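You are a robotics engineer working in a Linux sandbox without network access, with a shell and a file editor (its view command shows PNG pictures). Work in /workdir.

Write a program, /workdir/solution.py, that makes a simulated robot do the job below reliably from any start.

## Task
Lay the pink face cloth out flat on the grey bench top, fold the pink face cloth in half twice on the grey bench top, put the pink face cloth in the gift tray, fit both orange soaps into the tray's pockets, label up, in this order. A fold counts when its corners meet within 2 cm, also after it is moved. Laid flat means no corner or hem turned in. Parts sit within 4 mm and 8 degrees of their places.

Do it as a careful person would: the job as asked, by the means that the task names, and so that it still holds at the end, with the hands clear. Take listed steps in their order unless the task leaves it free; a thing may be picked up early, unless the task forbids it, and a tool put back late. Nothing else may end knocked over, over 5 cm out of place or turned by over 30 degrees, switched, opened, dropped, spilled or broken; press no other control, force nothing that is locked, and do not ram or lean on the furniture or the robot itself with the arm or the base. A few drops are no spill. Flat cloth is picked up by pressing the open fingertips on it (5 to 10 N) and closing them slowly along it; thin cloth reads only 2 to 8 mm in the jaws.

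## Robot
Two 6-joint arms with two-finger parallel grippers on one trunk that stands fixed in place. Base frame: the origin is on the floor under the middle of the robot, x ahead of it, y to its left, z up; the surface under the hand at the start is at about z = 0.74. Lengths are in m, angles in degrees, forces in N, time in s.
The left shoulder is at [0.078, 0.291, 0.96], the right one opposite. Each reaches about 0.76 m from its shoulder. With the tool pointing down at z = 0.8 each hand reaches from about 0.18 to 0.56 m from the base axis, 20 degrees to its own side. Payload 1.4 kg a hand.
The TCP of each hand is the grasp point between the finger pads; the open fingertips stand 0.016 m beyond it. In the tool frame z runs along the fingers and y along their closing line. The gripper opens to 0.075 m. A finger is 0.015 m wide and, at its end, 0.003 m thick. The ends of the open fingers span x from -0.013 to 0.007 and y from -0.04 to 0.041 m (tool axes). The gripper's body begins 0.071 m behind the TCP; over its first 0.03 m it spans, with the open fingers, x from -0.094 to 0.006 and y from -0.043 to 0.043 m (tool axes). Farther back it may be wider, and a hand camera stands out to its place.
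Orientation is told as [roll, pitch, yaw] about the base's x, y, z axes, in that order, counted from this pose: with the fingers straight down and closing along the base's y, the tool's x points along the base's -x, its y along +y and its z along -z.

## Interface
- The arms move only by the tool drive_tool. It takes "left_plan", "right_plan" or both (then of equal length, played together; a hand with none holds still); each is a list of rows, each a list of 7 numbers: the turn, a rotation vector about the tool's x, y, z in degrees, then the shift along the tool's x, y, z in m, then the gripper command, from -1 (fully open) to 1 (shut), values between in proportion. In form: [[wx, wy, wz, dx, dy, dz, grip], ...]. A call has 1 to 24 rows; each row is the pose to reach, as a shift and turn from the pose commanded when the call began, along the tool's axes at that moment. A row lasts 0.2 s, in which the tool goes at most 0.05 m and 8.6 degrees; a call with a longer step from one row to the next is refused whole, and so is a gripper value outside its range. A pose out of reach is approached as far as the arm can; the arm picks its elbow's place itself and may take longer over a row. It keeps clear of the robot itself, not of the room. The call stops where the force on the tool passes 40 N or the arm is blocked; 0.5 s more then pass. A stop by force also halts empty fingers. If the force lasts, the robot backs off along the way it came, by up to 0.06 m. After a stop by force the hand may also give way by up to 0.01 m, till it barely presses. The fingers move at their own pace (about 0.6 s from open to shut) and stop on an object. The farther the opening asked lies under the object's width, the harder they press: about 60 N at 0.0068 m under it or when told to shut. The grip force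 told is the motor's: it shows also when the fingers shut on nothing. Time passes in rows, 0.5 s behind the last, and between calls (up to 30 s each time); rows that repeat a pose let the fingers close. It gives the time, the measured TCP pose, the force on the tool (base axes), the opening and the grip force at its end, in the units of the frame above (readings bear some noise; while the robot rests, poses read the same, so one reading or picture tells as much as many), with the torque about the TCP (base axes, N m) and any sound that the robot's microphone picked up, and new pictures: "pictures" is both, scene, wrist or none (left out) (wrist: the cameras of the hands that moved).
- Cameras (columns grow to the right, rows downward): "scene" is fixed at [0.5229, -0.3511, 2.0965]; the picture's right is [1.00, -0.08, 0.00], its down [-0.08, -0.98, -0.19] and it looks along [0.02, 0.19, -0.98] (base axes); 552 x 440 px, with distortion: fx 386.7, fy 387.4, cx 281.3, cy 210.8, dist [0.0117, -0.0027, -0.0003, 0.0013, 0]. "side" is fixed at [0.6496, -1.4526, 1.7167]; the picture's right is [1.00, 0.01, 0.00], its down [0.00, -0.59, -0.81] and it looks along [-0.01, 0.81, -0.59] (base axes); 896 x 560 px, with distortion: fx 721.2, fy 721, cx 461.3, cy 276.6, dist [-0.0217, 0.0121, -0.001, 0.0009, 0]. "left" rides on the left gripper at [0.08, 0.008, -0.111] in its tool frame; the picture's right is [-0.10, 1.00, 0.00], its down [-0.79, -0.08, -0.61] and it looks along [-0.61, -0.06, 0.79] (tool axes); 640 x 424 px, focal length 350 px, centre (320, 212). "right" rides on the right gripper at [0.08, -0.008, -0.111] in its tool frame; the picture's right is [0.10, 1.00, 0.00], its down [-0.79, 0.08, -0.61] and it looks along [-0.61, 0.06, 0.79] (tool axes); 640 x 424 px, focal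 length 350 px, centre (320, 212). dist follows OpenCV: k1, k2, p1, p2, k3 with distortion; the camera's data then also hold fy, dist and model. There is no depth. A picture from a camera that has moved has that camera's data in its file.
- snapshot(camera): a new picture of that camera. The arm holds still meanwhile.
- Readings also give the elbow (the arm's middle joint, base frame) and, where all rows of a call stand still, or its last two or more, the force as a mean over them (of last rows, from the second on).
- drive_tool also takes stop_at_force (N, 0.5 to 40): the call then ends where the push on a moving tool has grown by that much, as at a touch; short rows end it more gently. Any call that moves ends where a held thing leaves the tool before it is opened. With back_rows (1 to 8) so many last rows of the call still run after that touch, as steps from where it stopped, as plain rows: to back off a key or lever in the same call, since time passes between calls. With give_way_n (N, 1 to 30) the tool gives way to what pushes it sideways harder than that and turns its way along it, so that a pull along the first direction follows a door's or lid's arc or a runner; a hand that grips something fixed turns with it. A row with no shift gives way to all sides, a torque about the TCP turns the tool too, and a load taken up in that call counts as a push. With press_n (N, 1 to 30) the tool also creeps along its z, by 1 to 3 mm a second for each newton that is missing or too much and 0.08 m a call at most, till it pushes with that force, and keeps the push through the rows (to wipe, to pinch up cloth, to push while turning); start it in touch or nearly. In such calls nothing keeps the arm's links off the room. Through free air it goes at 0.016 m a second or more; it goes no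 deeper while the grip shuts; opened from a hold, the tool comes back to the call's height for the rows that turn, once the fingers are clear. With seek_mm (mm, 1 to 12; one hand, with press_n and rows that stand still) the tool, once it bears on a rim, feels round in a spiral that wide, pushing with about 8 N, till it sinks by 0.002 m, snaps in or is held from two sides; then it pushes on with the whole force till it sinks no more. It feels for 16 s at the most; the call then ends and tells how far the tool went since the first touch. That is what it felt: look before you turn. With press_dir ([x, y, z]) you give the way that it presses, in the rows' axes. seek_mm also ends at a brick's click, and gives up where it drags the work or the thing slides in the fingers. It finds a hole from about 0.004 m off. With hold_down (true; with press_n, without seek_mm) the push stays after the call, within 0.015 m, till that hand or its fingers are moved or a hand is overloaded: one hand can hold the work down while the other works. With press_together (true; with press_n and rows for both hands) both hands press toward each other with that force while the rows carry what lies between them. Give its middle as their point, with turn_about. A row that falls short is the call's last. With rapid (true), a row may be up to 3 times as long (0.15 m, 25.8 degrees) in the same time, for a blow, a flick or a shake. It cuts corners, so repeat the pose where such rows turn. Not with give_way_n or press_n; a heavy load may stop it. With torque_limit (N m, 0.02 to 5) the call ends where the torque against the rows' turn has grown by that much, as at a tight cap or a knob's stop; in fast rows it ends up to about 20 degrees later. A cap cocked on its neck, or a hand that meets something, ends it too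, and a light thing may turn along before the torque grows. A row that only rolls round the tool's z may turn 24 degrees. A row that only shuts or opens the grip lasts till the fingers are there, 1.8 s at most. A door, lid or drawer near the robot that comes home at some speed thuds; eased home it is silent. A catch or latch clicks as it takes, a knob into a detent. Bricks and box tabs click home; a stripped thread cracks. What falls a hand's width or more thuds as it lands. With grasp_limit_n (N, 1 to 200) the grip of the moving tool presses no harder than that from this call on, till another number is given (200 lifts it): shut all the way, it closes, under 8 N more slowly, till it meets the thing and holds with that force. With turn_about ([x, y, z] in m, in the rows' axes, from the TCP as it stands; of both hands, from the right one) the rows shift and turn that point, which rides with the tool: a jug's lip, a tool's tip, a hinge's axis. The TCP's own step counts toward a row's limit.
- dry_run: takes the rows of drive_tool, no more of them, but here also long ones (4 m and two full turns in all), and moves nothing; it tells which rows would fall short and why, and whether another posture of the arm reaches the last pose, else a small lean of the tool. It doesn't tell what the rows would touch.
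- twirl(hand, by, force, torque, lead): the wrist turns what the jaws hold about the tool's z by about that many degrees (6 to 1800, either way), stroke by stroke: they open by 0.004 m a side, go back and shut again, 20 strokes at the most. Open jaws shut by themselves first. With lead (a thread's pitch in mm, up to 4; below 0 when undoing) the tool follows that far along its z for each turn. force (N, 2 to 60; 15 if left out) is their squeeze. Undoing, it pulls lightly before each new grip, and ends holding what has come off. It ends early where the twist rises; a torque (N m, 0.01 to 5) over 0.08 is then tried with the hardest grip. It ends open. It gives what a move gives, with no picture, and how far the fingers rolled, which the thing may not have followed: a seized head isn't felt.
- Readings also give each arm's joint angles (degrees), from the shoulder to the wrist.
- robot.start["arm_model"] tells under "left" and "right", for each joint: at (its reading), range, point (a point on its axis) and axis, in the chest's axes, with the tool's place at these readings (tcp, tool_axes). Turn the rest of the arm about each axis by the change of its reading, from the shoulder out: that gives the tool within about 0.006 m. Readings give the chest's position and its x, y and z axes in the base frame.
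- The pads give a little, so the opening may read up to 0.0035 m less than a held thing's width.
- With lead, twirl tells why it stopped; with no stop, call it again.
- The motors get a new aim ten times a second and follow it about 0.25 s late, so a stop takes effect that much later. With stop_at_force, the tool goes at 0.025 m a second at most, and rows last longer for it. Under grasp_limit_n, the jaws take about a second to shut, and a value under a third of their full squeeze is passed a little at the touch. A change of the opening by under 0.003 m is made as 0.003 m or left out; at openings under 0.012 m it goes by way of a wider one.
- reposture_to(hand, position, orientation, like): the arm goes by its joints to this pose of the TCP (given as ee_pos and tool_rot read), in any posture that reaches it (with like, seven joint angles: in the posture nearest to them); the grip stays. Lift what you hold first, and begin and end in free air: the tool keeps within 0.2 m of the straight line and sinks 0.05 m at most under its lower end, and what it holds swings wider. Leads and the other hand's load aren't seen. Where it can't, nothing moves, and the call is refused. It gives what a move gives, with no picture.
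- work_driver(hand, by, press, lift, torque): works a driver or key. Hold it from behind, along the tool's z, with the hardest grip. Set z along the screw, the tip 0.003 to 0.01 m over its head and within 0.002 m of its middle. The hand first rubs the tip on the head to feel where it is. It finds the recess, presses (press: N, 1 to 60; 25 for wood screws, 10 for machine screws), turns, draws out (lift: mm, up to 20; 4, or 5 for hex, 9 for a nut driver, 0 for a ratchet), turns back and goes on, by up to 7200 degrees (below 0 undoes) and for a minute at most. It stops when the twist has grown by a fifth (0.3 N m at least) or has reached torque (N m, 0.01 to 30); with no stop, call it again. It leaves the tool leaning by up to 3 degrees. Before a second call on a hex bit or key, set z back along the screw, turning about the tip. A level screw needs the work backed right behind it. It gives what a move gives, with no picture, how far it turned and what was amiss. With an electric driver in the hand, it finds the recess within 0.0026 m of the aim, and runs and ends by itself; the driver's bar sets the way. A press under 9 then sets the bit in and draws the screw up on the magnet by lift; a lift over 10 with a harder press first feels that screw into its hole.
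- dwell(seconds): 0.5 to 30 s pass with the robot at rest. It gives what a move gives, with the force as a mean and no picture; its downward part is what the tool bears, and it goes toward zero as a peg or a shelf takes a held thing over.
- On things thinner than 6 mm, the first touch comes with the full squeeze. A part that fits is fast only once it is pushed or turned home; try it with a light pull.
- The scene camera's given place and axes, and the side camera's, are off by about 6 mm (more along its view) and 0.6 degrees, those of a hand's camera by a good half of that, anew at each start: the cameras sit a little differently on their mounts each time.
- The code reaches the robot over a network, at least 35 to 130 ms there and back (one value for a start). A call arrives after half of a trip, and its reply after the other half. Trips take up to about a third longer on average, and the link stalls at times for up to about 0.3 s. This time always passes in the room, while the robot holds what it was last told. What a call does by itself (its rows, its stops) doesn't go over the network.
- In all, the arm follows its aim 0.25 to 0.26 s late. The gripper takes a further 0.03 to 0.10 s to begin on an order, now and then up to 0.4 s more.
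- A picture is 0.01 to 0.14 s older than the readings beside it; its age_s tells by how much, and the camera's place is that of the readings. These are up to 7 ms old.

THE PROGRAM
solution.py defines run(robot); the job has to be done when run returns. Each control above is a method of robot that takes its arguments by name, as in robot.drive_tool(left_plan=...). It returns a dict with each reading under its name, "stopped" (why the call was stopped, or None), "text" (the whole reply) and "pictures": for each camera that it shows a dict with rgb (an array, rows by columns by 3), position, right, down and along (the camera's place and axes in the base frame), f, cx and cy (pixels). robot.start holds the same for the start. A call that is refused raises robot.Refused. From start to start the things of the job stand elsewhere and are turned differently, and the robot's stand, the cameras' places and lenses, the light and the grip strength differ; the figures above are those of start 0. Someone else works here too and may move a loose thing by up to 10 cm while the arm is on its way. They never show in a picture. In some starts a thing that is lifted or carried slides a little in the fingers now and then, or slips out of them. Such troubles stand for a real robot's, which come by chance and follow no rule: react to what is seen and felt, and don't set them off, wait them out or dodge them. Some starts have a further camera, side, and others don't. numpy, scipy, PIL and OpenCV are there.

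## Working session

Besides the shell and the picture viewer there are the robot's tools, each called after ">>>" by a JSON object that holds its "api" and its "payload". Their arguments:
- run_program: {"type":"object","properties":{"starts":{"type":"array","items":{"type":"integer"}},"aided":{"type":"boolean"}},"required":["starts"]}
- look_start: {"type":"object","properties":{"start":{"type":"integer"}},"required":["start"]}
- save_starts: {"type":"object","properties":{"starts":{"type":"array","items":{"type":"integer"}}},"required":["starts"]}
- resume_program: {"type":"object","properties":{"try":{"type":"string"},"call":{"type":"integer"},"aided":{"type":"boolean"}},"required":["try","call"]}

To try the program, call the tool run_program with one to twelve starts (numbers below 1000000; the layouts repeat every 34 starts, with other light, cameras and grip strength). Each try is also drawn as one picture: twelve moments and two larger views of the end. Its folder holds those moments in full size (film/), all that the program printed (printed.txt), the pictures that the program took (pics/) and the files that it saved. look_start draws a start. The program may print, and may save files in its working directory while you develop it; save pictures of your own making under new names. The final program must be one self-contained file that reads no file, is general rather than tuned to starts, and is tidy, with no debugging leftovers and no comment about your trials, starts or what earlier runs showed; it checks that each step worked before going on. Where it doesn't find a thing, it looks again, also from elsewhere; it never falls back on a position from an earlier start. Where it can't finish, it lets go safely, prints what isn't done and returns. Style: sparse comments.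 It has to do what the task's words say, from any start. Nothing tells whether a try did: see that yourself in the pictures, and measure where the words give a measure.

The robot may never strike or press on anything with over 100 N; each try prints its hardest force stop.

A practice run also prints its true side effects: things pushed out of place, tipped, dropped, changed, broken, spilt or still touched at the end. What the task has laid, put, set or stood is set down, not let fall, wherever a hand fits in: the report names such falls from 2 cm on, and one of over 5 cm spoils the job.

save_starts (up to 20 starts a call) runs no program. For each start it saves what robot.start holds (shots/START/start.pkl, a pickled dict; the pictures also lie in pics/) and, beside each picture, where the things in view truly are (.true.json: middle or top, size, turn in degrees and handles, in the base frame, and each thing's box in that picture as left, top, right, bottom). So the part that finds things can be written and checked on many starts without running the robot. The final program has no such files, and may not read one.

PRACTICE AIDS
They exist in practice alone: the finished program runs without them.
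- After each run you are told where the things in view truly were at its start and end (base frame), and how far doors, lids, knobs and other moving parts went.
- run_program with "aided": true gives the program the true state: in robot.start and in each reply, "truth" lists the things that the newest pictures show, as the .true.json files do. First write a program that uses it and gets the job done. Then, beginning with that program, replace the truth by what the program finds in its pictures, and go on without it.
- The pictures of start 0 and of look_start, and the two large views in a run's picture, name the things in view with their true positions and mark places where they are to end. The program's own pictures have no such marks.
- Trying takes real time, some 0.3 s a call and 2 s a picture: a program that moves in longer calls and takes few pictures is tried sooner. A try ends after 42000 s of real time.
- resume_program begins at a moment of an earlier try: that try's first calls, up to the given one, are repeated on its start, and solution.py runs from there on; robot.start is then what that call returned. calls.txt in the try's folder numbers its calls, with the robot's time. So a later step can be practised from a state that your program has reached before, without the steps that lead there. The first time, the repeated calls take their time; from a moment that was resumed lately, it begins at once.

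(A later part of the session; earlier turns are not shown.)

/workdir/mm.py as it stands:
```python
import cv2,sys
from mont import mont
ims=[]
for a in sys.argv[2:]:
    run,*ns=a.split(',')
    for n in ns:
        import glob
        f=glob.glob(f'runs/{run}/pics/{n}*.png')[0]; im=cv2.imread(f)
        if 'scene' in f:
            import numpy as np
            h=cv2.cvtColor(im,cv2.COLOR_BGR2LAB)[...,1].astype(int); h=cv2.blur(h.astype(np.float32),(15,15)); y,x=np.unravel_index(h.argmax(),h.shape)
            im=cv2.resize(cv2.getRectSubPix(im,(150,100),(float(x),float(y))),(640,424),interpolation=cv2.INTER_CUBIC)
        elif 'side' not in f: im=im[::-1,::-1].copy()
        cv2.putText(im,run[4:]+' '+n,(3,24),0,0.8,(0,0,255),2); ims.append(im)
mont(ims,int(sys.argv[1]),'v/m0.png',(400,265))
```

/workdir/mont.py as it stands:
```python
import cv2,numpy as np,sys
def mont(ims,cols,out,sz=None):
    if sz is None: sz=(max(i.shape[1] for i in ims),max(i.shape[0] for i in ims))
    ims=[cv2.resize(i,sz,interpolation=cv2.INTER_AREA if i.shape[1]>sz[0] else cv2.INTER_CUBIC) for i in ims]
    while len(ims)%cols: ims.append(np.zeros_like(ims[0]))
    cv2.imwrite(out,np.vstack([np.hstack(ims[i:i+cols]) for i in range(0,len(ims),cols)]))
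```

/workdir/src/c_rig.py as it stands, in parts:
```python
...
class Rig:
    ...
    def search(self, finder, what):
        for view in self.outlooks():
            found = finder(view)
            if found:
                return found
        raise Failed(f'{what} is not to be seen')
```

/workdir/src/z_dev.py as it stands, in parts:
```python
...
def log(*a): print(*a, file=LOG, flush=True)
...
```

```bash
cd /workdir && for n in 2 4 5 9 10 12 19 22 26 29; do echo == $n; grep -h "^ST \|^STOW\|^BITE" runs/041_start$n/log.txt | sed 's/, /,/g' | cut -c1-130; done
```

```text
== 2
BITE left 24 -27 0.0038
BITE right 30 27 0.0048
ST fold1 B-A[3,-7] C-D[14,-12] z [3,13,12,4] A [446,10] D [467,275] top 25 t=131
ST fold2 B[-7,-4] C[-18,8] D[-5,18] max=22 z [3,8,17,29] A [26,-448] top 43 t=171
STOW low
ST held B[3,-13] C[3,-7] D[3,8] max=21 z [3,11,18,40] A [63,-433] top 42 t=192
ST over B[14,-31] C[14,-25] D[13,-7] max=34 z [147,155,162,184] A [9,-644] top 184 t=198
ST mid B[-3,-14] C[-3,-9] D[-3,6] max=20 z [32,56,64,86] A [-48,-659] top 86 t=201
ST down B[-7,-12] C[-5,-6] D[-3,10] max=22 z [8,31,39,62] A [-106,-662] top 62 t=204
ST pinned B[-26,-4] C[-36,1] D[-28,15] max=36 z [8,8,9,23] A [-107,-667] top 38 t=207
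ST stow B[-27,-4] C[-36,2] D[-30,15] max=36 z [8,8,9,23] A [-107,-667] top 40 t=213
STOW arc
ST held B[-26,-3] C[-38,2] D[-33,6] max=38 z [8,8,8,34] A [-62,-675] top 41 t=232
ST stow B[-22,0] C[-33,1] D[-28,6] max=33 z [8,8,10,20] A [-106,-665] top 44 t=240
STOW high
ST held B[-24,-4] C[-36,5] D[-32,7] max=37 z [8,8,8,33] A [-43,-675] top 44 t=259
ST stow B[-21,-5] C[-36,1] D[-35,6] max=36 z [8,8,8,18] A [-91,-669] top 47 t=268
== 4
BITE left 23 -22 0.0045
BITE right 28 25 0.0045
ST fold1 B-A[-10,-5] C-D[-14,-7] z [3,14,16,3] A [479,9] D [474,270] top 21 t=114
ST fold2 B[-4,9] C[-10,17] D[3,7] max=20 z [3,11,21,23] A [50,-477] top 44 t=151
STOW high
ST held B[0,4] C[9,6] D[8,-5] max=11 z [3,10,23,41] A [22,-477] top 44 t=172
ST stow B[-5,3] C[-10,11] D[5,-3] max=21 z [3,7,11,20] A [55,-475] top 45 t=183
STOW high
ST held B[9,-7] C[6,1] D[9,-11] max=14 z [3,9,15,40] A [40,-483] top 46 t=203
ST stow B[-4,-2] C[-10,5] D[8,-7] max=22 z [3,8,11,21] A [71,-486] top 45 t=214
STOW high
ST held B[7,-10] C[5,-2] D[6,-12] max=14 z [4,12,18,45] A [17,-495] top 48 t=234
ST over B[10,-12] C[7,-4] D[11,-16] max=20 z [141,146,153,179] A [-201,-443] top 179 t=240
ST mid B[7,-9] C[5,-1] D[9,-14] max=16 z [48,53,61,87] A [-269,-439] top 87 t=243
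ST down B[5,-5] C[3,2] D[11,-9] max=14 z [14,22,31,57] A [-296,-448] top 57 t=245
ST pinned B[-14,1] C[-24,9] D[-13,-5] max=25 z [8,8,9,22] A [-300,-454] top 45 t=248
ST stow B[-18,3] C[-26,13] D[-16,-3] max=29 z [8,8,8,21] A [-299,-454] top 44 t=254
STOW arc
ST held B[-3,5] C[-5,12] D[-15,2] max=15 z [10,10,14,39] A [-303,-457] top 44 t=277
ST stow B[-18,3] C[-28,14] D[-19,-3] max=31 z [8,8,8,22] A [-299,-454] top 45 t=285
STOW low
ST held B[-6,5] C[-8,15] D[-17,6] max=18 z [8,8,14,38] A [-299,-460] top 43 t=308
ST stow B[-19,6] C[-31,15] D[-22,-2] max=34 z [8,8,8,22] A [-298,-454] top 44 t=315
== 5
BITE left 29 -12 0.0023
BITE right 29 21 0.0042
ST fold1 B-A[-12,-5] C-D[-25,-9] z [3,13,17,3] A [479,-5] D [464,257] top 26 t=137
ST fold2 B[-5,12] C[-10,26] D[9,9] max=28 z [3,12,22,26] A [39,-485] top 43 t=176
STOW low
ST held B[14,-3] C[6,14] D[11,-3] max=18 z [3,13,35,38] A [-35,-479] top 44 t=197
ST stow B[-5,7] C[-10,22] D[9,2] max=28 z [3,10,20,22] A [38,-491] top 41 t=206
STOW low
ST held B[2,11] C[-7,22] D[3,1] max=22 z [4,9,39,40] A [-18,-500] top 41 t=226
ST over B[2,8] C[-9,22] D[4,1] max=25 z [151,157,187,190] A [141,-649] top 190 t=232
ST mid B[2,9] C[-9,21] D[4,0] max=25 z [47,54,85,86] A [63,-651] top 86 t=234
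ST down B[3,10] C[-4,21] D[8,1] max=23 z [20,27,61,60] A [0,-651] top 61 t=237
ST pinned B[-7,10] C[-11,25] D[2,0] max=28 z [8,11,26,25] A [-21,-652] top 46 t=240
ST stow B[-7,11] C[-12,25] D[2,1] max=28 z [8,11,25,25] A [-21,-652] top 46 t=246
STOW high
ST held B[-6,12] C[-9,18] D[0,-6] max=25 z [12,12,40,39] A [51,-641] top 40 t=264
ST stow B[-7,8] C[-12,22] D[0,-4] max=29 z [8,12,25,22] A [-20,-648] top 44 t=273
STOW arc
ST held B[-4,12] C[-8,13] D[0,-9] max=23 z [12,9,41,39] A [45,-641] top 42 t=291
ST stow B[-9,9] C[-13,22] D[1,-5] max=30 z [8,12,24,19] A [-21,-648] top 43 t=299
== 9
BITE left 26 -27 0.0045
BITE right 31 18 0.0038
ST fold1 B-A[6,-9] C-D[16,-17] z [3,14,10,3] A [469,98] D [494,365] top 25 t=151
ST fold2 B-A[-9,-6] C-D[-11,-13] z [3,14,11,3] A [137,-466] D [401,-479] top 24 t=172
ST fold2 B[-8,-7] C[-15,4] D[-1,18] max=26 z [3,11,25,30] A [149,-470] top 49 t=211
STOW arc
ST held B[-8,-7] C[-13,4] D[7,8] max=21 z [3,4,10,47] A [176,-459] top 47 t=234
ST stow B[-9,-10] C[-18,-3] D[-4,7] max=18 z [3,7,16,25] A [151,-470] top 39 t=246
STOW arc
ST held B[-15,-8] C[-21,-1] D[1,5] max=22 z [14,11,10,52] A [205,-451] top 52 t=270
ST over B[13,-35] C[7,-26] D[28,-16] max=37 z [135,143,141,189] A [-335,-467] top 189 t=275
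ST mid B[16,-36] C[9,-28] D[29,-16] max=40 z [41,45,43,91] A [-363,-468] top 91 t=278
ST down B[14,-35] C[6,-25] D[33,-11] max=37 z [21,25,24,70] A [-377,-474] top 70 t=280
ST pinned B[14,-35] C[-1,-31] D[8,-19] max=38 z [8,8,10,33] A [-385,-472] top 47 t=283
ST stow B[13,-35] C[-2,-31] D[7,-22] max=37 z [8,8,10,30] A [-387,-473] top 48 t=291
STOW low
ST held B[-13,-31] C[-17,-21] D[-6,-20] max=33 z [13,16,9,49] A [-342,-480] top 50 t=314
ST over B[-13,-30] C[-18,-19] D[-6,-21] max=32 z [143,143,138,178] A [-214,-459] top 183 t=317
ST mid B[-14,-29] C[-19,-18] D[-7,-20] max=32 z [52,52,46,86] A [-297,-456] top 86 t=320
ST down B[-11,-30] C[-18,-20] D[-1,-21] max=32 z [21,21,16,55] A [-358,-459] top 57 t=323
ST pinned B[-7,-24] C[-23,-24] D[-14,-15] max=34 z [8,8,8,28] A [-373,-463] top 44 t=326
ST stow B[-7,-24] C[-23,-23] D[-14,-15] max=33 z [8,8,8,26] A [-373,-463] top 43 t=333
STOW high
ST held B[-10,-14] C[-21,-5] D[5,-5] max=26 z [8,8,8,52] A [-391,-459] top 52 t=354
ST stow B[-7,-16] C[-21,-15] D[-12,-10] max=26 z [8,8,8,29] A [-374,-470] top 41 t=363
== 10
BITE left 28 -20 0.004
BITE right 31 19 0.0037
ST fold1 B-A[-5,-12] C-D[1,-12] z [3,15,15,3] A [452,35] D [446,297] top 25 t=134
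ST fold2 B[-10,4] C[-16,8] D[0,19] max=19 z [3,8,19,33] A [41,-454] top 39 t=173
STOW high
ST held B[-7,1] C[-11,6] D[-5,17] max=18 z [3,4,12,32] A [59,-459] top 44 t=194
ST stow B[-9,-1] C[-17,-1] D[-5,8] max=17 z [3,6,12,27] A [57,-462] top 42 t=205
STOW high
ST held B[9,-8] C[1,-6] D[4,1] max=12 z [3,11,14,39] A [50,-466] top 41 t=227
ST stow B[-8,-1] C[-16,-1] D[-2,4] max=16 z [3,7,12,24] A [69,-479] top 40 t=238
STOW high
ST held B[3,-6] C[-2,-3] D[7,-3] max=9 z [4,8,9,43] A [37,-491] top 43 t=261
ST over B[22,-27] C[15,-22] D[24,-21] max=35 z [140,145,149,182] A [374,-539] top 182 t=267
ST mid B[-1,-16] C[-8,-12] D[2,-11] max=16 z [24,57,61,94] A [324,-549] top 94 t=270
ST down B[-7,-8] C[-13,-5] D[0,-4] max=14 z [8,29,33,65] A [301,-562] top 65 t=273
ST pinned B[-25,-11] C[-37,-10] D[-30,-9] max=39 z [8,8,8,24] A [300,-565] top 38 t=276
ST stow B[-25,-10] C[-38,-10] D[-30,-9] max=39 z [8,8,9,24] A [300,-565] top 38 t=282
STOW low
ST held B[-21,-10] C[-31,-9] D[-22,-15] max=33 z [7,15,12,35] A [285,-576] top 38 t=301
ST stow B[-25,-13] C[-41,-16] D[-27,-19] max=44 z [8,8,10,21] A [305,-568] top 38 t=309
STOW arc
ST held B[-25,-12] C[-38,-8] D[-20,-24] max=38 z [7,8,8,23] A [235,-583] top 41 t=327
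ST stow B[-24,-13] C[-40,-19] D[-14,-25] max=44 z [7,8,10,23] A [309,-570] top 41 t=335
== 12
BITE left 24 -19 0.0041
BITE right 26 28 0.0039
ST fold1 B-A[-14,-11] C-D[0,-12] z [3,10,19,3] A [521,-21] D [511,245] top 23 t=220
ST fold2 B-A[-13,10] C-D[-8,-2] z [3,10,17,3] A [80,-520] D [336,-454] top 22 t=248
ST fold2 B-A[-14,10] C-D[-6,-5] z [3,10,16,3] A [101,-521] D [350,-431] top 22 t=271
ST fold2 B-A[-13,9] C-D[-6,-5] z [3,10,14,3] A [112,-519] D [361,-426] top 22 t=296
ST fold2 B[-9,12] C[-11,1] D[2,10] max=16 z [3,8,13,32] A [105,-515] top 41 t=339
STOW low
ST held B[-7,15] C[-5,-1] D[7,6] max=16 z [3,14,21,42] A [94,-552] top 42 t=361
ST stow B[-8,13] C[-10,-1] D[2,2] max=15 z [3,7,11,29] A [128,-536] top 40 t=374
== 19
BITE left 22 -22 0.0037
BITE right 32 23 0.0046
ST fold1 B-A[-12,-14] C-D[-5,-15] z [3,10,13,3] A [488,4] D [454,269] top 22 t=134
ST fold2 B-A[-14,11] C-D[-11,2] z [3,10,11,3] A [40,-489] D [299,-432] top 19 t=155
ST fold2 B[-12,12] C[-19,20] D[-8,21] max=28 z [3,10,16,25] A [48,-499] top 40 t=194
STOW arc
ST held B[-11,13] C[-14,19] D[-2,11] max=24 z [3,8,12,39] A [-5,-508] top 48 t=215
ST stow B[-13,9] C[-18,9] D[-4,8] max=20 z [3,9,14,23] A [70,-503] top 42 t=226
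STOW arc
ST held B[1,6] C[-3,10] D[4,2] max=10 z [3,12,14,41] A [-72,-506] top 46 t=250
ST stow B[-9,4] C[-17,6] D[-3,6] max=18 z [3,8,11,25] A [92,-514] top 40 t=262
STOW arc
ST held B[-6,4] C[-8,15] D[-7,3] max=17 z [9,12,7,39] A [-74,-527] top 48 t=290
ST over B[16,-23] C[11,-11] D[11,-23] max=28 z [129,153,150,185] A [-78,-592] top 187 t=297
ST mid B[12,-23] C[9,-12] D[9,-23] max=26 z [23,48,44,80] A [-108,-590] top 82 t=300
ST down B[3,-20] C[-1,-8] D[3,-19] max=20 z [8,23,19,56] A [-119,-595] top 57 t=302
ST pinned B[-16,-15] C[-34,-2] D[-25,-13] max=34 z [7,11,15,37] A [-125,-597] top 48 t=305
ST stow B[-15,-16] C[-30,-2] D[-23,-15] max=30 z [7,11,11,31] A [-125,-597] top 46 t=310
STOW high
ST held B[-13,-16] C[-9,-5] D[-21,-10] max=25 z [7,8,9,32] A [-61,-590] top 44 t=329
ST over B[-2,-19] C[2,-9] D[-9,-17] max=19 z [134,143,144,168] A [53,-564] top 180 t=334
ST mid B[-3,-15] C[1,-5] D[-10,-12] max=16 z [54,63,64,88] A [-90,-576] top 98 t=338
ST down B[-8,-7] C[-4,3] D[-13,-6] max=14 z [9,23,26,51] A [-121,-581] top 59 t=340
ST pinned B[-16,-6] C[-32,6] D[-32,-1] max=33 z [8,8,8,23] A [-119,-580] top 40 t=343
ST stow B[-16,-6] C[-32,6] D[-28,-5] max=33 z [8,8,8,21] A [-119,-580] top 42 t=348
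STOW low
ST held B[-10,3] C[-17,8] D[-31,-1] max=31 z [7,10,8,41] A [-145,-568] top 42 t=367
ST stow B[-25,-8] C[-44,4] D[-35,-14] max=44 z [8,8,8,17] A [-110,-578] top 43 t=374
== 22
BITE left 24 -23 0.0047
BITE right 28 23 0.0036
ST fold1 B-A[-7,-9] C-D[-3,-14] z [4,14,10,5] A [473,-4] D [493,260] top 18 t=154
ST fold2 B[-9,5] C[-17,7] D[-9,12] max=18 z [3,9,19,24] A [34,-481] top 40 t=196
STOW high
ST held B[-5,1] C[-7,1] D[-3,6] max=7 z [4,16,23,38] A [38,-484] top 38 t=216
ST over B[12,1] C[7,2] D[14,5] max=15 z [144,161,166,180] A [73,-663] top 180 t=223
ST mid B[-3,5] C[-7,7] D[-1,10] max=10 z [42,73,79,94] A [8,-667] top 94 t=226
ST down B[-25,8] C[-33,11] D[-26,14] max=35 z [8,30,38,51] A [1,-670] top 60 t=228
ST pinned B[-36,7] C[-50,7] D[-45,12] max=51 z [8,8,10,18] A [1,-670] top 61 t=232
ST stow B[-36,7] C[-50,7] D[-45,12] max=51 z [8,8,10,18] A [1,-670] top 61 t=237
STOW arc
ST held B[-35,9] C[-48,16] D[-41,9] max=48 z [8,8,8,29] A [69,-667] top 59 t=255
ST stow B[-36,7] C[-51,4] D[-44,5] max=51 z [8,8,9,18] A [1,-670] top 60 t=263
STOW low
ST held B[-36,12] C[-51,18] D[-47,5] max=52 z [8,8,8,31] A [36,-666] top 59 t=281
ST stow B[-35,7] C[-52,-1] D[-47,-3] max=52 z [8,8,10,18] A [3,-670] top 58 t=289
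== 26
BITE left 30 -22 0.0037
BITE right 28 35 0.0033
ST fold1 B-A[9,-3] C-D[2,-7] z [3,11,14,3] A [477,28] D [481,285] top 23 t=181
ST fold2 B[-3,-10] C[-11,1] D[3,3] max=14 z [3,8,15,23] A [28,-476] top 47 t=221
STOW low
ST held B[-5,-9] C[-13,0] D[-11,2] max=13 z [4,6,15,30] A [36,-486] top 46 t=247
ST stow B[-3,-12] C[-13,-5] D[1,-4] max=14 z [3,7,12,23] A [43,-487] top 44 t=258
STOW low
ST held B[-7,-9] C[-9,8] D[-10,-1] max=17 z [2,7,3,36] A [39,-510] top 48 t=289
ST over B[-8,-10] C[-11,8] D[-15,-1] max=18 z [147,151,148,184] A [-131,-561] top 193 t=296
ST mid B[-8,-9] C[-12,8] D[-17,0] max=17 z [57,61,58,94] A [-204,-562] top 104 t=299
ST down B[-7,-10] C[-11,9] D[-13,-1] max=19 z [22,27,25,61] A [-320,-563] top 70 t=303
ST pinned B[-9,-11] C[-20,-2] D[-8,-4] max=20 z [8,9,10,27] A [-348,-558] top 46 t=306
ST stow B[-9,-11] C[-20,-2] D[-8,-4] max=20 z [8,9,10,27] A [-348,-558] top 46 t=310
STOW high
ST held B[-9,-13] C[-15,0] D[-16,0] max=16 z [7,8,15,28] A [-305,-583] top 39 t=332
ST stow B[-9,-12] C[-18,-1] D[-11,-4] max=18 z [8,10,15,25] A [-348,-558] top 42 t=340
STOW arc
ST held B[-8,-11] C[-5,-2] D[-10,-9] max=14 z [7,8,17,37] A [-311,-579] top 48 t=358
ST stow B[-7,-10] C[-20,-4] D[-11,-9] max=20 z [8,10,14,26] A [-348,-560] top 40 t=365
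== 29
BITE left 30 -19 0.004
BITE right 31 23 0.0037
ST fold1 B-A[4,-8] C-D[-2,-9] z [3,19,19,3] A [447,2] D [444,267] top 24 t=107
ST fold2 B[-8,-6] C[-11,-2] D[7,-4] max=18 z [3,9,18,28] A [33,-439] top 42 t=145
STOW arc
ST held B[3,-12] C[-2,-10] D[-4,-8] max=12 z [3,11,24,39] A [39,-436] top 45 t=166
ST over B[4,-14] C[-1,-9] D[-2,-6] max=15 z [158,165,178,192] A [-446,-459] top 192 t=174
ST mid B[4,-14] C[-2,-9] D[-4,-8] max=15 z [56,63,76,91] A [-476,-464] top 91 t=177
ST down B[4,-14] C[1,-10] D[1,-9] max=15 z [29,36,49,64] A [-494,-460] top 66 t=179
ST pinned B[-7,-4] C[-29,6] D[-14,2] max=30 z [7,8,39,44] A [-506,-471] top 45 t=182
ST stow B[-5,-3] C[-31,12] D[-16,5] max=33 z [8,8,21,37] A [-509,-473] top 44 t=186
STOW low
ST held B[-12,1] C[-8,17] D[-6,10] max=19 z [8,21,28,35] A [-415,-528] top 43 t=206
ST stow B[-15,1] C[-25,20] D[-12,9] max=32 z [8,10,19,31] A [-518,-475] top 43 t=213
STOW high
ST held B[-11,4] C[-13,18] D[-14,17] max=21 z [8,20,22,41] A [-410,-536] top 42 t=231
ST stow B[-16,4] C[-25,23] D[-13,11] max=34 z [8,10,13,29] A [-520,-478] top 41 t=238
```

```bash
cd /workdir && for n in 2 22 5 26 10 4; do echo == $n; ls runs/041_start$n/pics | tail -75 | sed 's/.png//' | grep -v json | tr '\n' ' '; echo; done; grep -n "" runs/041_start2/calls.txt | sed -n '150,200p' | cut -c1-140
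```

```text
== 2
062_left 062_right 069_left 069_right 072_left 072_right 078_left 078_right 092_scene 094_left 098_left 104_left 113_left 117_left 120_left 133_scene 135_right 137_right 142_right 147_right 150_right 154_right 156_right 158_right 162_right 168_scene 170_right 172_right 175_right 181_right 183_right 192_scene 194_right 196_right 199_right 205_right 207_right 216_scene 
== 22
089_left 089_right 096_left 096_right 100_left 100_right 105_left 105_right 119_scene 121_left 124_left 130_left 139_left 142_left 147_left 161_scene 163_right 165_right 168_right 174_right 176_right 181_right 183_right 185_right 189_right 195_scene 197_right 199_right 202_right 208_right 210_right 219_scene 221_right 223_right 226_right 231_right 234_right 242_scene 
== 5
099_left 099_right 113_scene 115_left 119_left 125_left 134_left 137_left 143_left 156_scene 158_right 160_right 166_right 171_right 174_right 183_scene 185_right 187_right 190_right 196_right 198_right 202_right 205_right 207_right 210_right 217_scene 219_right 221_right 225_right 231_right 233_right 242_scene 244_right 246_right 249_right 254_right 257_right 265_scene 
== 26
148_left 154_left 163_left 166_left 169_left 182_scene 184_right 186_right 190_right 196_right 200_right 203_right 212_scene 214_right 216_right 219_right 225_right 229_right 233_right 236_right 240_right 242_right 244_right 248_right 254_scene 256_right 258_right 261_right 265_right 270_right 273_right 281_scene 283_right 285_right 289_right 294_right 296_right 305_scene 
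== 10
136_left 139_left 144_left 157_scene 159_right 161_right 167_right 172_right 175_right 184_scene 186_right 188_right 193_right 199_right 201_right 211_scene 213_right 215_right 220_right 226_right 228_right 232_right 235_right 237_right 240_right 247_scene 249_right 251_right 255_right 260_right 263_right 271_scene 273_right 275_right 278_right 283_right 286_right 294_scene 
== 4
125_left 138_scene 140_right 142_right 147_right 152_right 155_right 165_scene 167_right 169_right 172_right 178_right 180_right 190_scene 192_right 194_right 197_right 203_right 205_right 209_right 212_right 214_right 217_right 224_scene 226_right 228_right 232_right 238_right 242_right 244_right 253_scene 255_right 257_right 260_right 265_right 270_right 272_right 280_scene 
150:150 219.5 s drive_tool
151:151 219.7 s dry_run
152:152 220.9 s drive_tool
153:153 221.7 s drive_tool
154:154 223.0 s drive_tool
155:155 224.2 s drive_tool
156:156 225.4 s drive_tool
157:157 226.4 s drive_tool
158:158 227.6 s drive_tool
159:159 231.3 s drive_tool
160:160 232.1 s drive_tool
161:161 232.2 s dry_run
162:162 234.4 s drive_tool
163:163 234.6 s dry_run
164:164 236.0 s drive_tool
165:165 237.0 s drive_tool
166:166 237.1 s dry_run
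167:167 240.5 s drive_tool
168:168 240.6 s snapshot
169:169 241.2 s dry_run
170:170 245.0 s drive_tool
171:171 245.2 s dry_run
172:172 246.8 s drive_tool
173:173 247.0 s dry_run
174:174 248.2 s drive_tool
175:175 249.0 s drive_tool
176:176 250.3 s drive_tool
177:177 251.5 s drive_tool
178:178 252.7 s drive_tool
179:179 253.8 s drive_tool
180:180 255.0 s drive_tool
181:181 258.6 s drive_tool
182:182 259.4 s drive_tool
183:183 259.6 s dry_run
184:184 261.8 s drive_tool
185:185 261.9 s dry_run
186:186 263.3 s drive_tool
187:187 264.3 s drive_tool
188:188 264.4 s dry_run
189:189 268.0 s drive_tool
190:190 268.1 s snapshot
```

```bash
cd /workdir && python3 mm.py 5 041_start2,150_r,154_r,156_r,158_r,162_r 041_start22,176_r,181_r,183_r,185_r,189_r 041_start5,198_r,202_r,205_r,207_r,210_r 041_start26,236_r,240_r,242_r,244_r,248_r 041_start10,228_r,232_r,235_r,237_r,240_r
```

```text
(no output)
```

View /workdir/v/m0.png

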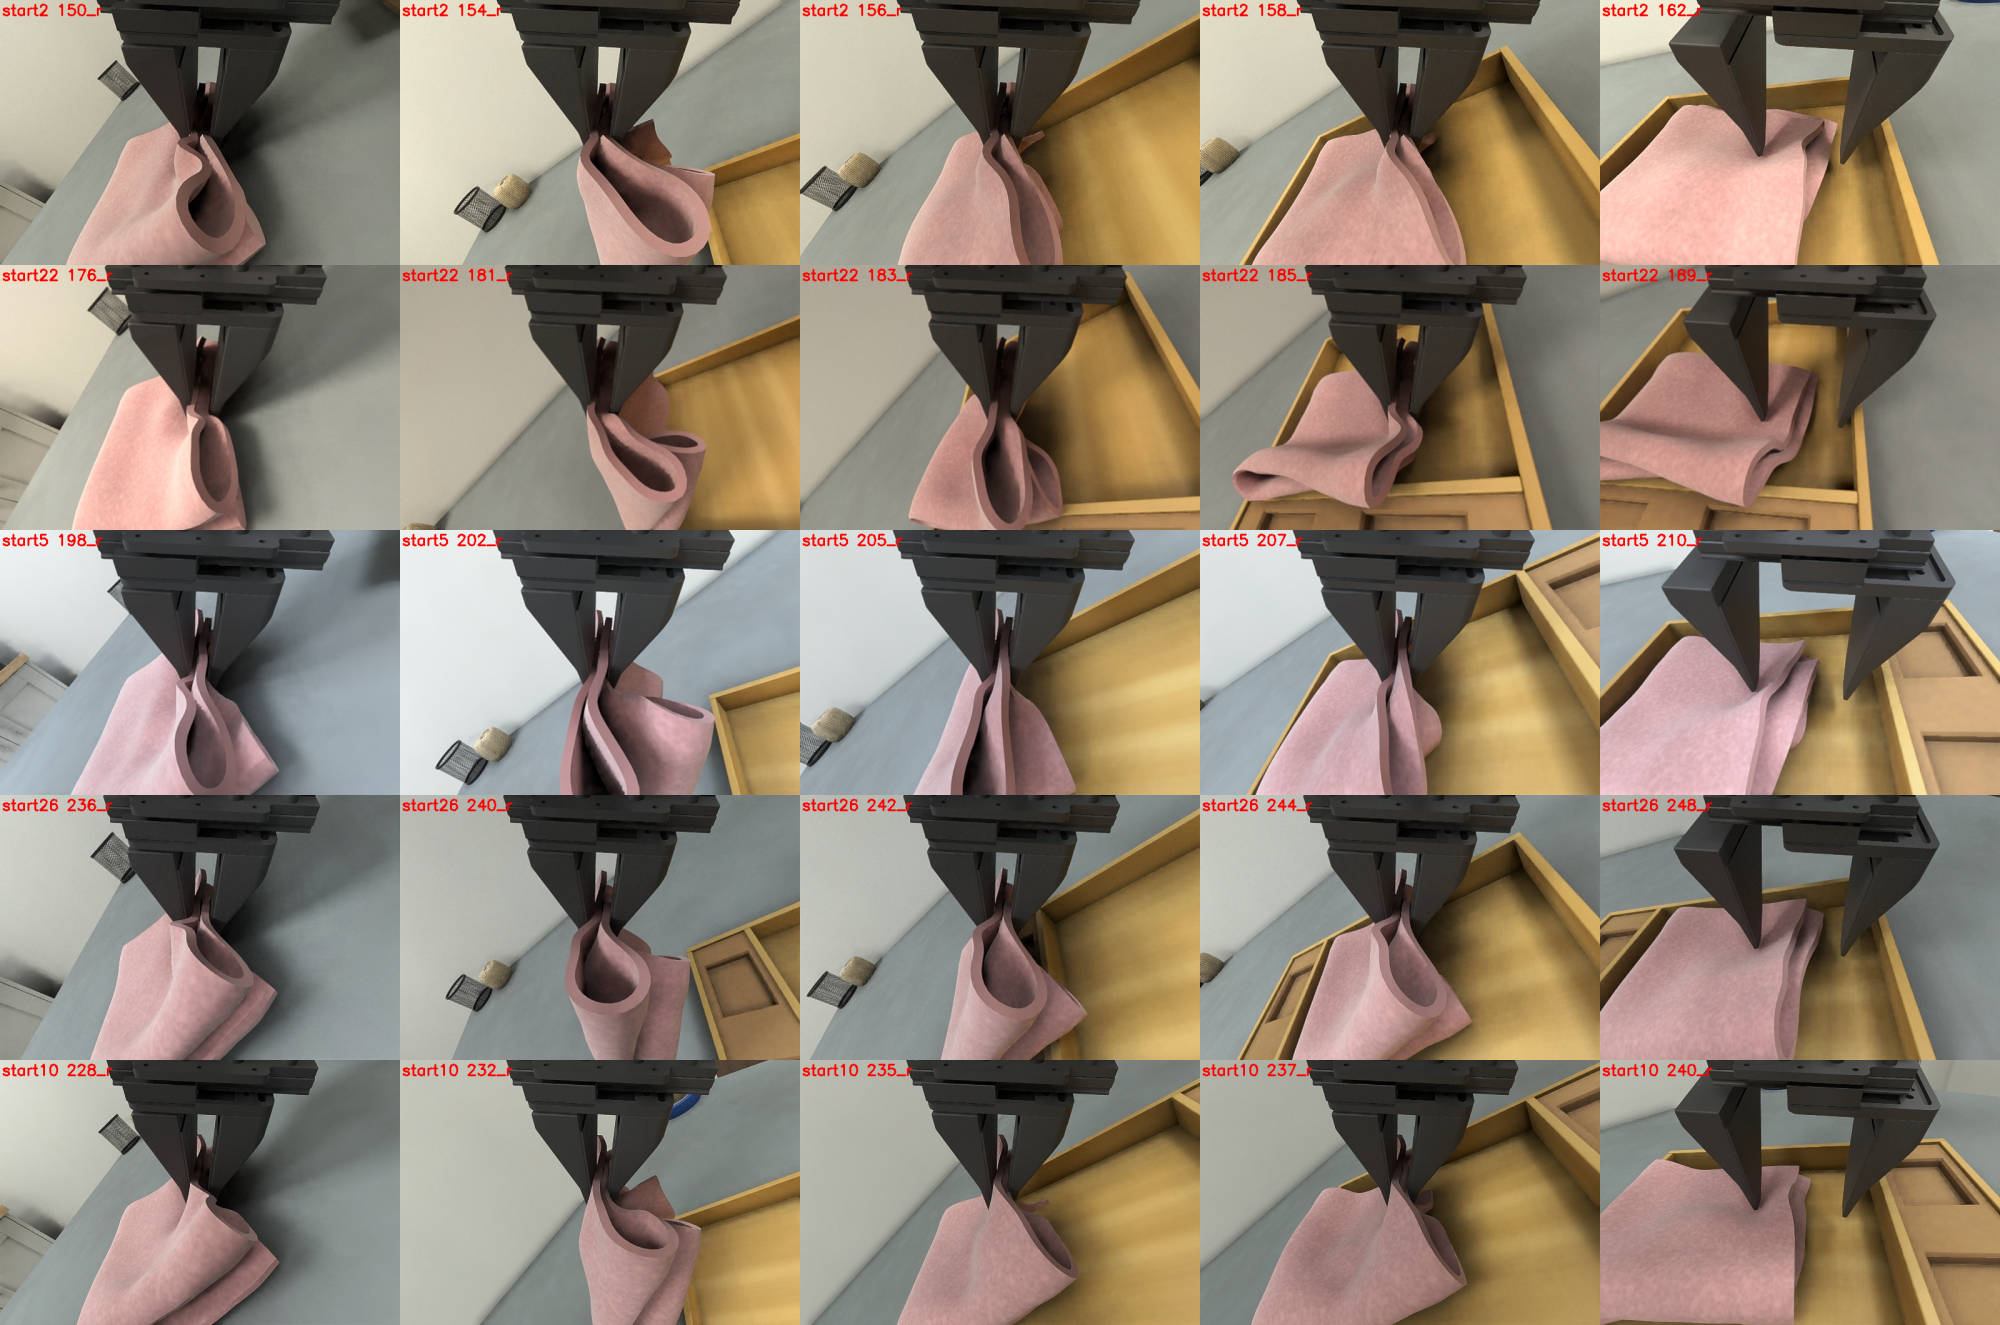

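```bash
cd /workdir && cat f3.py | head -60; grep -h "^TR\|^BITE\|^ST fold1\|gauge\|LEVEL\|pinch" runs/041_start5/log.txt | sed -n '1,40p' | cut -c1-220
```

```text
import sys,glob,cv2,re
from mont import mont
ims=[]; idx=eval(sys.argv[2])
for n in sys.argv[3:]:
    d=f'runs/{sys.argv[1]}_start{n}/'; ws=sorted(glob.glob(d+'pics/*_right.png'))
    for k in idx:
        f=ws[k]; im=cv2.imread(f)[0:340,110:530].copy(); cv2.putText(im,n+':'+f.split('/')[-1][:3],(5,25),0,0.8,(0,0,255),2); ims.append(im)
mont(ims,len(idx),'v/m0.png',(300,243))
  pinch   t=19 l p=[0.486 0.404 0.758] e=[-1.5  1.   0.9] rot=[ 0. -0. 21.] F=[-4. -0. 11.] w=0.0044 ff=17.4
  pinch   t=45 l p=[0.496 0.202 0.755] e=[-3.   1.3 -2.3] rot=[  1.  -0. 102.] F=[-1.  0.  9.] w=0.0044 ff=56.3
  pinch   t=79 l p=[0.297 0.225 0.757] e=[ 1.7 -2.6 -0.2] rot=[  6.  -1. -42.] F=[-6. -0.  8.] w=0.004 ff=56.3
  pinch   t=79 r p=[0.453 0.061 0.76 ] e=[-5.  -5.7  4.1] rot=[ -6. -16. 139.] F=[-11.  -9.   9.] w=0.0038 ff=16.2
  gauge l in=1.8 side=9.5 level=-2.0
  gauge r in=2.0 side=-1.5 level=3.8
  LEVEL l layers=1 bench=-4.5 step=4.2 trim=0.2
  LEVEL r layers=1 bench=3.7 step=2.2 trim=-2.6
  pinch   t=113 l p=[0.303 0.279 0.752] e=[-12.3  -1.4  -4.2] rot=[  9. -14. -88.] F=[-5. -1.  5.] w=0.0023 ff=6.9
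  pinch   t=113 r p=[0.337 0.03  0.761] e=[-3.   0.9  4.5] rot=[ -8. -18.  97.] F=[-6. -6. 10.] w=0.0042 ff=13.4
BITE left 29 -12 0.0023
BITE right 29 21 0.0042
TR lay L tip [331, 243, 57] C [337, 243, 61] D [471, 260, 3] sh [-31, 12] | R tip [340, 0, 65] B [341, -13, 73] A [474, -9, 3] sh [-11, -7] top 74
TR lay L tip [379, 247, 66] C [385, 248, 70] D [471, 260, 3] sh [-26, 20] | R tip [399, -5, 70] B [400, -18, 78] A [474, -9, 3] sh [-8, -6] top 79
TR lay L tip [409, 254, 37] C [416, 255, 41] D [471, 260, 3] sh [-22, 18] | R tip [433, -4, 44] B [433, -16, 51] A [476, -9, 3] sh [-6, -6] top 52
ST fold1 B-A[-12, -5] C-D[-25, -9] z [3, 13, 17, 3] A [479, -5] D [464, 257] top 26 t=137
  gauge l in=4.0 side=-1.3 level=1.8
  LEVEL l layers=2 bench=-0.9 step=3.7 trim=-3.9
  pinch   t=152 l p=[0.372 0.263 0.757] e=[-2.9 11.1  0.5] rot=[-16.  -8.  11.] F=[-3.  3. 14.] w=0.0086 ff=29.3
TR lay L tip [403, 47, 97] C [438, 50, 107] D [458, 64, 90] sh [-23, 30] | R tip [128, -554, 171] B [463, -37, 13] A [476, -34, 3] sh [-13, 0] top 117
TR lay L tip [413, 36, 71] C [449, 40, 82] D [466, 54, 67] sh [-23, 27] | R tip [128, -554, 171] B [463, -37, 13] A [476, -34, 3] sh [-13, 0] top 92
TR lay L tip [412, 25, 52] C [448, 29, 61] D [467, 43, 46] sh [-24, 26] | R tip [127, -554, 171] B [463, -37, 13] A [476, -34, 3] sh [-13, 0] top 72
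  gauge r in=-3.2 side=-0.9 level=11.4
  LEVEL r layers=4 bench=2.6 step=9.5 trim=0.5
  pinch   t=196 r p=[0.436 0.05  0.76 ] e=[ 3.9 -5.8  6.2] rot=[41. -4.  4.] F=[-7. -7. 14.] w=0.0084 ff=55.4
  gauge r in=-4.6 side=-0.9 level=11.0
  LEVEL r layers=4 bench=3.0 step=8.9 trim=-0.1
  pinch   t=225 r p=[0.445 0.052 0.757] e=[ 5.5 -9.7  3.9] rot=[39. -6.  2.] F=[-7. -7. 14.] w=0.0103 ff=52.5
  gauge r in=2.3 side=1.7 level=12.8
  LEVEL r layers=4 bench=4.7 step=8.7 trim=-0.3
  pinch   t=264 r p=[ 0.559 -0.213  0.759] e=[-3.7 -5.3  0.8] rot=[ 38.  -4. -31.] F=[-11.  -2.  14.] w=0.0088 ff=55.7
  gauge r in=3.5 side=2.0 level=12.8
  LEVEL r layers=4 bench=4.8 step=8.7 trim=-0.3
  pinch   t=290 r p=[ 0.556 -0.216  0.76 ] e=[-4.2 -7.8  1.8] rot=[ 38.  -4. -30.] F=[-11.  -2.  15.] w=0.009 ff=55.9
```

```bash
cd /workdir && diff v/e_cloth_040.py src/e_cloth.py | head -150; ls runs | grep -c 040; ls runs | grep "^03[5-9]\|^040" | tr '\n' ' '
```

```text
3a4
> # The height of the cloth's silhouette by its layers; 3 stands for a heap.
4a6
> BED_LEVEL = TRAY[2] + BED[2]
14,16c16,17
<     def __init__(self, at, mark, R, inward=None, step=0.0, radius=0.035):
<         self.at, self.mark, self.R, self.inward, self.step, self.radius = at, mark, R, inward, step, radius
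<         self.trim = 0.0
---
>     def __init__(self, at, mark, R, inward=None, step=0.0, trim=0.0):
>         self.at, self.mark, self.R, self.inward, self.step, self.trim = at, mark, R, inward, step, trim
59a61
>         self.spine = left_of(self.ahead)
100c102
<     def hover(self, shape, spots, width, layers):
---
>     def hover(self, shape, spots, width, layers, radius=0.035):
111c113
<             changes = [self.sight(h, shape, s.mark, s.radius, z=EDGE[layers]) for h, s in spots.items()]
---
>             changes = [self.sight(h, shape, s.mark, radius, z=EDGE[layers]) for h, s in spots.items()]
112a115
>                 self.shift, self.sighted = {h: np.zeros(2) for h in HANDS}, set()
128c131,134
<         self.sight(hand, shape, spot.mark, 0.63 * spot.radius, 0.02, level + EDGE[layers] - EDGE[1])
---
>         change = self.sight(hand, shape, spot.mark, 0.022, 0.02, level + EDGE[layers] - EDGE[1])
>         if change is not None and layers > 1:
>             # The finger's dent bends the edges ahead, so only the nearest one is trusted.
>             self.shift[hand] = self.shift[hand] - change + (change @ spot.inward) * spot.inward
146c152
<             close(spots, [width], 0.0, rock, push=VAR['feel'], hold=2, **options)
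---
>             close(spots, [width], 0.0, rock, push=4.0, hold=2, **options)
157c163
<                 if tries == 2 or all(abs(offs[h] @ s.inward) < 0.006 and norm(offs[h]) < 0.29 * s.radius for h, s in spots.items()):
---
>                 if tries == 2 or all(abs(offs[h] @ s.inward) < 0.006 and norm(offs[h]) < 0.01 for h, s in spots.items()):
162a169
>             bias = 0.001 if layers < 4 else -0.003
164c171
<                 spot.trim = np.clip(cloth[hand] - bench[hand] - spot.step - VAR['bias'][layers], -0.005, 0.005) / width
---
>                 spot.trim = np.clip(cloth[hand] - bench[hand] - spot.step - bias, -0.005, 0.005) / width
169,170c176
<         widths = [*np.linspace(width, 0.013, math.ceil((width - 0.013) / 0.0045) + 1), VAR['shut'] * exact]
<         while VAR.get('chunks') and len(widths) > 3: close(spots, widths[:3], push=push, pictures='wrist'); widths = widths[3:]  #DEV
---
>         widths = [*np.linspace(width, 0.013, math.ceil((width - 0.013) / 0.0045) + 1), 0.0012 * exact]
186c192
<     def let_go(self, hands, width=0.045):
---
>     def let_go(self):
188c194
<         rig = self.rig
---
>         rig, width = self.rig, 0.045
190c196
<         for hand in hands:
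---
>         for hand in HANDS:
196c202
<         poses = {h: rig.arms[h].goal for h in hands if rig.arms[h].width < 0.025}
---
>         poses = {h: rig.arms[h].goal for h in HANDS if rig.arms[h].width < 0.025}
200c206,217
<         rig.rise(hands, 0.1)
---
>         rig.rise(HANDS, 0.1)
> 
>     def attempt(self, step, *details):
>         """Make a step, let go whatever comes of it, and look again."""
>         if NOW[0] > VAR['cap']: raise TimeoutError  #DEV
>         try:
>             step(*details)
>         except (Failed, self.rig.robot.Refused) as why:
>             print(f'A step was cut short: {why}')
>             log('NOTE cut short', why)  #DEV
>         self.let_go()
>         return self.look()
209c226,227
<         corners, found = outline.corners, []
---
>         corners = [c for c in outline.corners if sum(norm(c.xy - old) < 0.045 for old in self.doubled) < 2]
>         found = []
246c264
<                 cost = 0.2 * cost + 0.1 * abs(square) + (0 if by_edge else VAR['corner'] + 20 * (pair[0] is b))
---
>                 cost = 0.2 * cost + 0.1 * abs(square) + (0 if by_edge else 15 + 20 * (pair[0] is b))
251c269
<         log('LAY', 'corner' if spots['left'].inward is None else 'edge', 'rapid' * (VAR['k'] % 2), *[s.mark.round(2) for s in spots.values()])  #DEV
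---
>         log('LAY', 'corner' if spots['left'].inward is None else 'edge', *[s.mark.round(2) for s in spots.values()])  #DEV
253c271
<         def ways(stops):
---
>         def ways(*stops):
256,274c274,286
<         marks = [s.mark for s in spots.values()]
<         self.tried += marks
<         if self.pinch(outline.points, spots, 0.044):
<             doubled = [s.mark for h, s in spots.items() if self.rig.width(h) > 0.0051]
<             if doubled and len(self.doubled) < 3:
<                 log('NOTE doubled')  #DEV
<                 self.doubled += doubled
<                 return self.let_go(HANDS)
<             self.doubled = []
<             up = ways([(0.15, 0.2), (0.26, 0.31), (0.34, 0.295)])
<             if (self.carry({h: [(s.at, 0.05)] for h, s in spots.items()}, {h: s.R for h, s in spots.items()})
<                     and self.carry(up, turns, 0.03, hold=3)):
<                 dev_side(self.rig)  #DEV
<                 if VAR['k'] % 2:
<                     self.carry(ways([(0.34, 0.275), (0.34, 0.275), (0.25, 0.24), (0.16, 0.165), (0.095, 0.09), (0.06, 0.055),
<                                      (0.035, 0.032), (0.015, 0.017), (0, 0.008)]), turns, 0.12, rapid=True)
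<                 else:
<                     self.carry(ways([(0.34, 0.26), (0.22, 0.21), (0.13, 0.11), (0.045, 0.035), (0, 0.008)]), turns, 0.03)
<         self.let_go(HANDS)
---
>         self.tried += [s.mark for s in spots.values()]
>         if not (self.pinch(outline.points, spots, 0.044)
>                 and self.carry({h: [(s.at, 0.04)] for h, s in spots.items()}, {h: s.R for h, s in spots.items()})):
>             return
>         doubled = [s.mark for h, s in spots.items() if self.rig.width(h) > 0.0056]
>         if doubled:
>             log('NOTE doubled')  #DEV
>             self.doubled += doubled
>             return
>         self.doubled = []
>         if self.carry(ways((0.15, 0.2), (0.26, 0.31), (0.34, 0.295)), turns, 0.03, hold=3):
>             self.carry(ways((0.34, 0.275), (0.34, 0.275), (0.25, 0.24), (0.16, 0.165), (0.095, 0.09), (0.06, 0.055),
>                             (0.035, 0.032), (0.015, 0.017), (0, 0.008)), turns, 0.12, rapid=True)
322d333
<         self.doubled = []
327a339
>                 self.doubled = []
330d341
<         self.let_go([hand])
344c355
<     def spread(self):
---
>     def spread(self, outline):
346c357
<         before, stuck = None, 0
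---
>         stuck = 0
348d358
<             outline = self.look()
351,352d360
<             stuck = stuck + 1 if before and outline.is_like(before) else 0
<             before = outline
12
035_start10 036_start10 037_start10 038_start10 038_start19 038_start4 038_start5 039_start12 039_start2 039_start22 039_start3 040_start0 040_start1 040_start11 040_start13 040_start14 040_start16 040_start17 040_start20 040_start21 040_start23 040_start6 040_start7 
```

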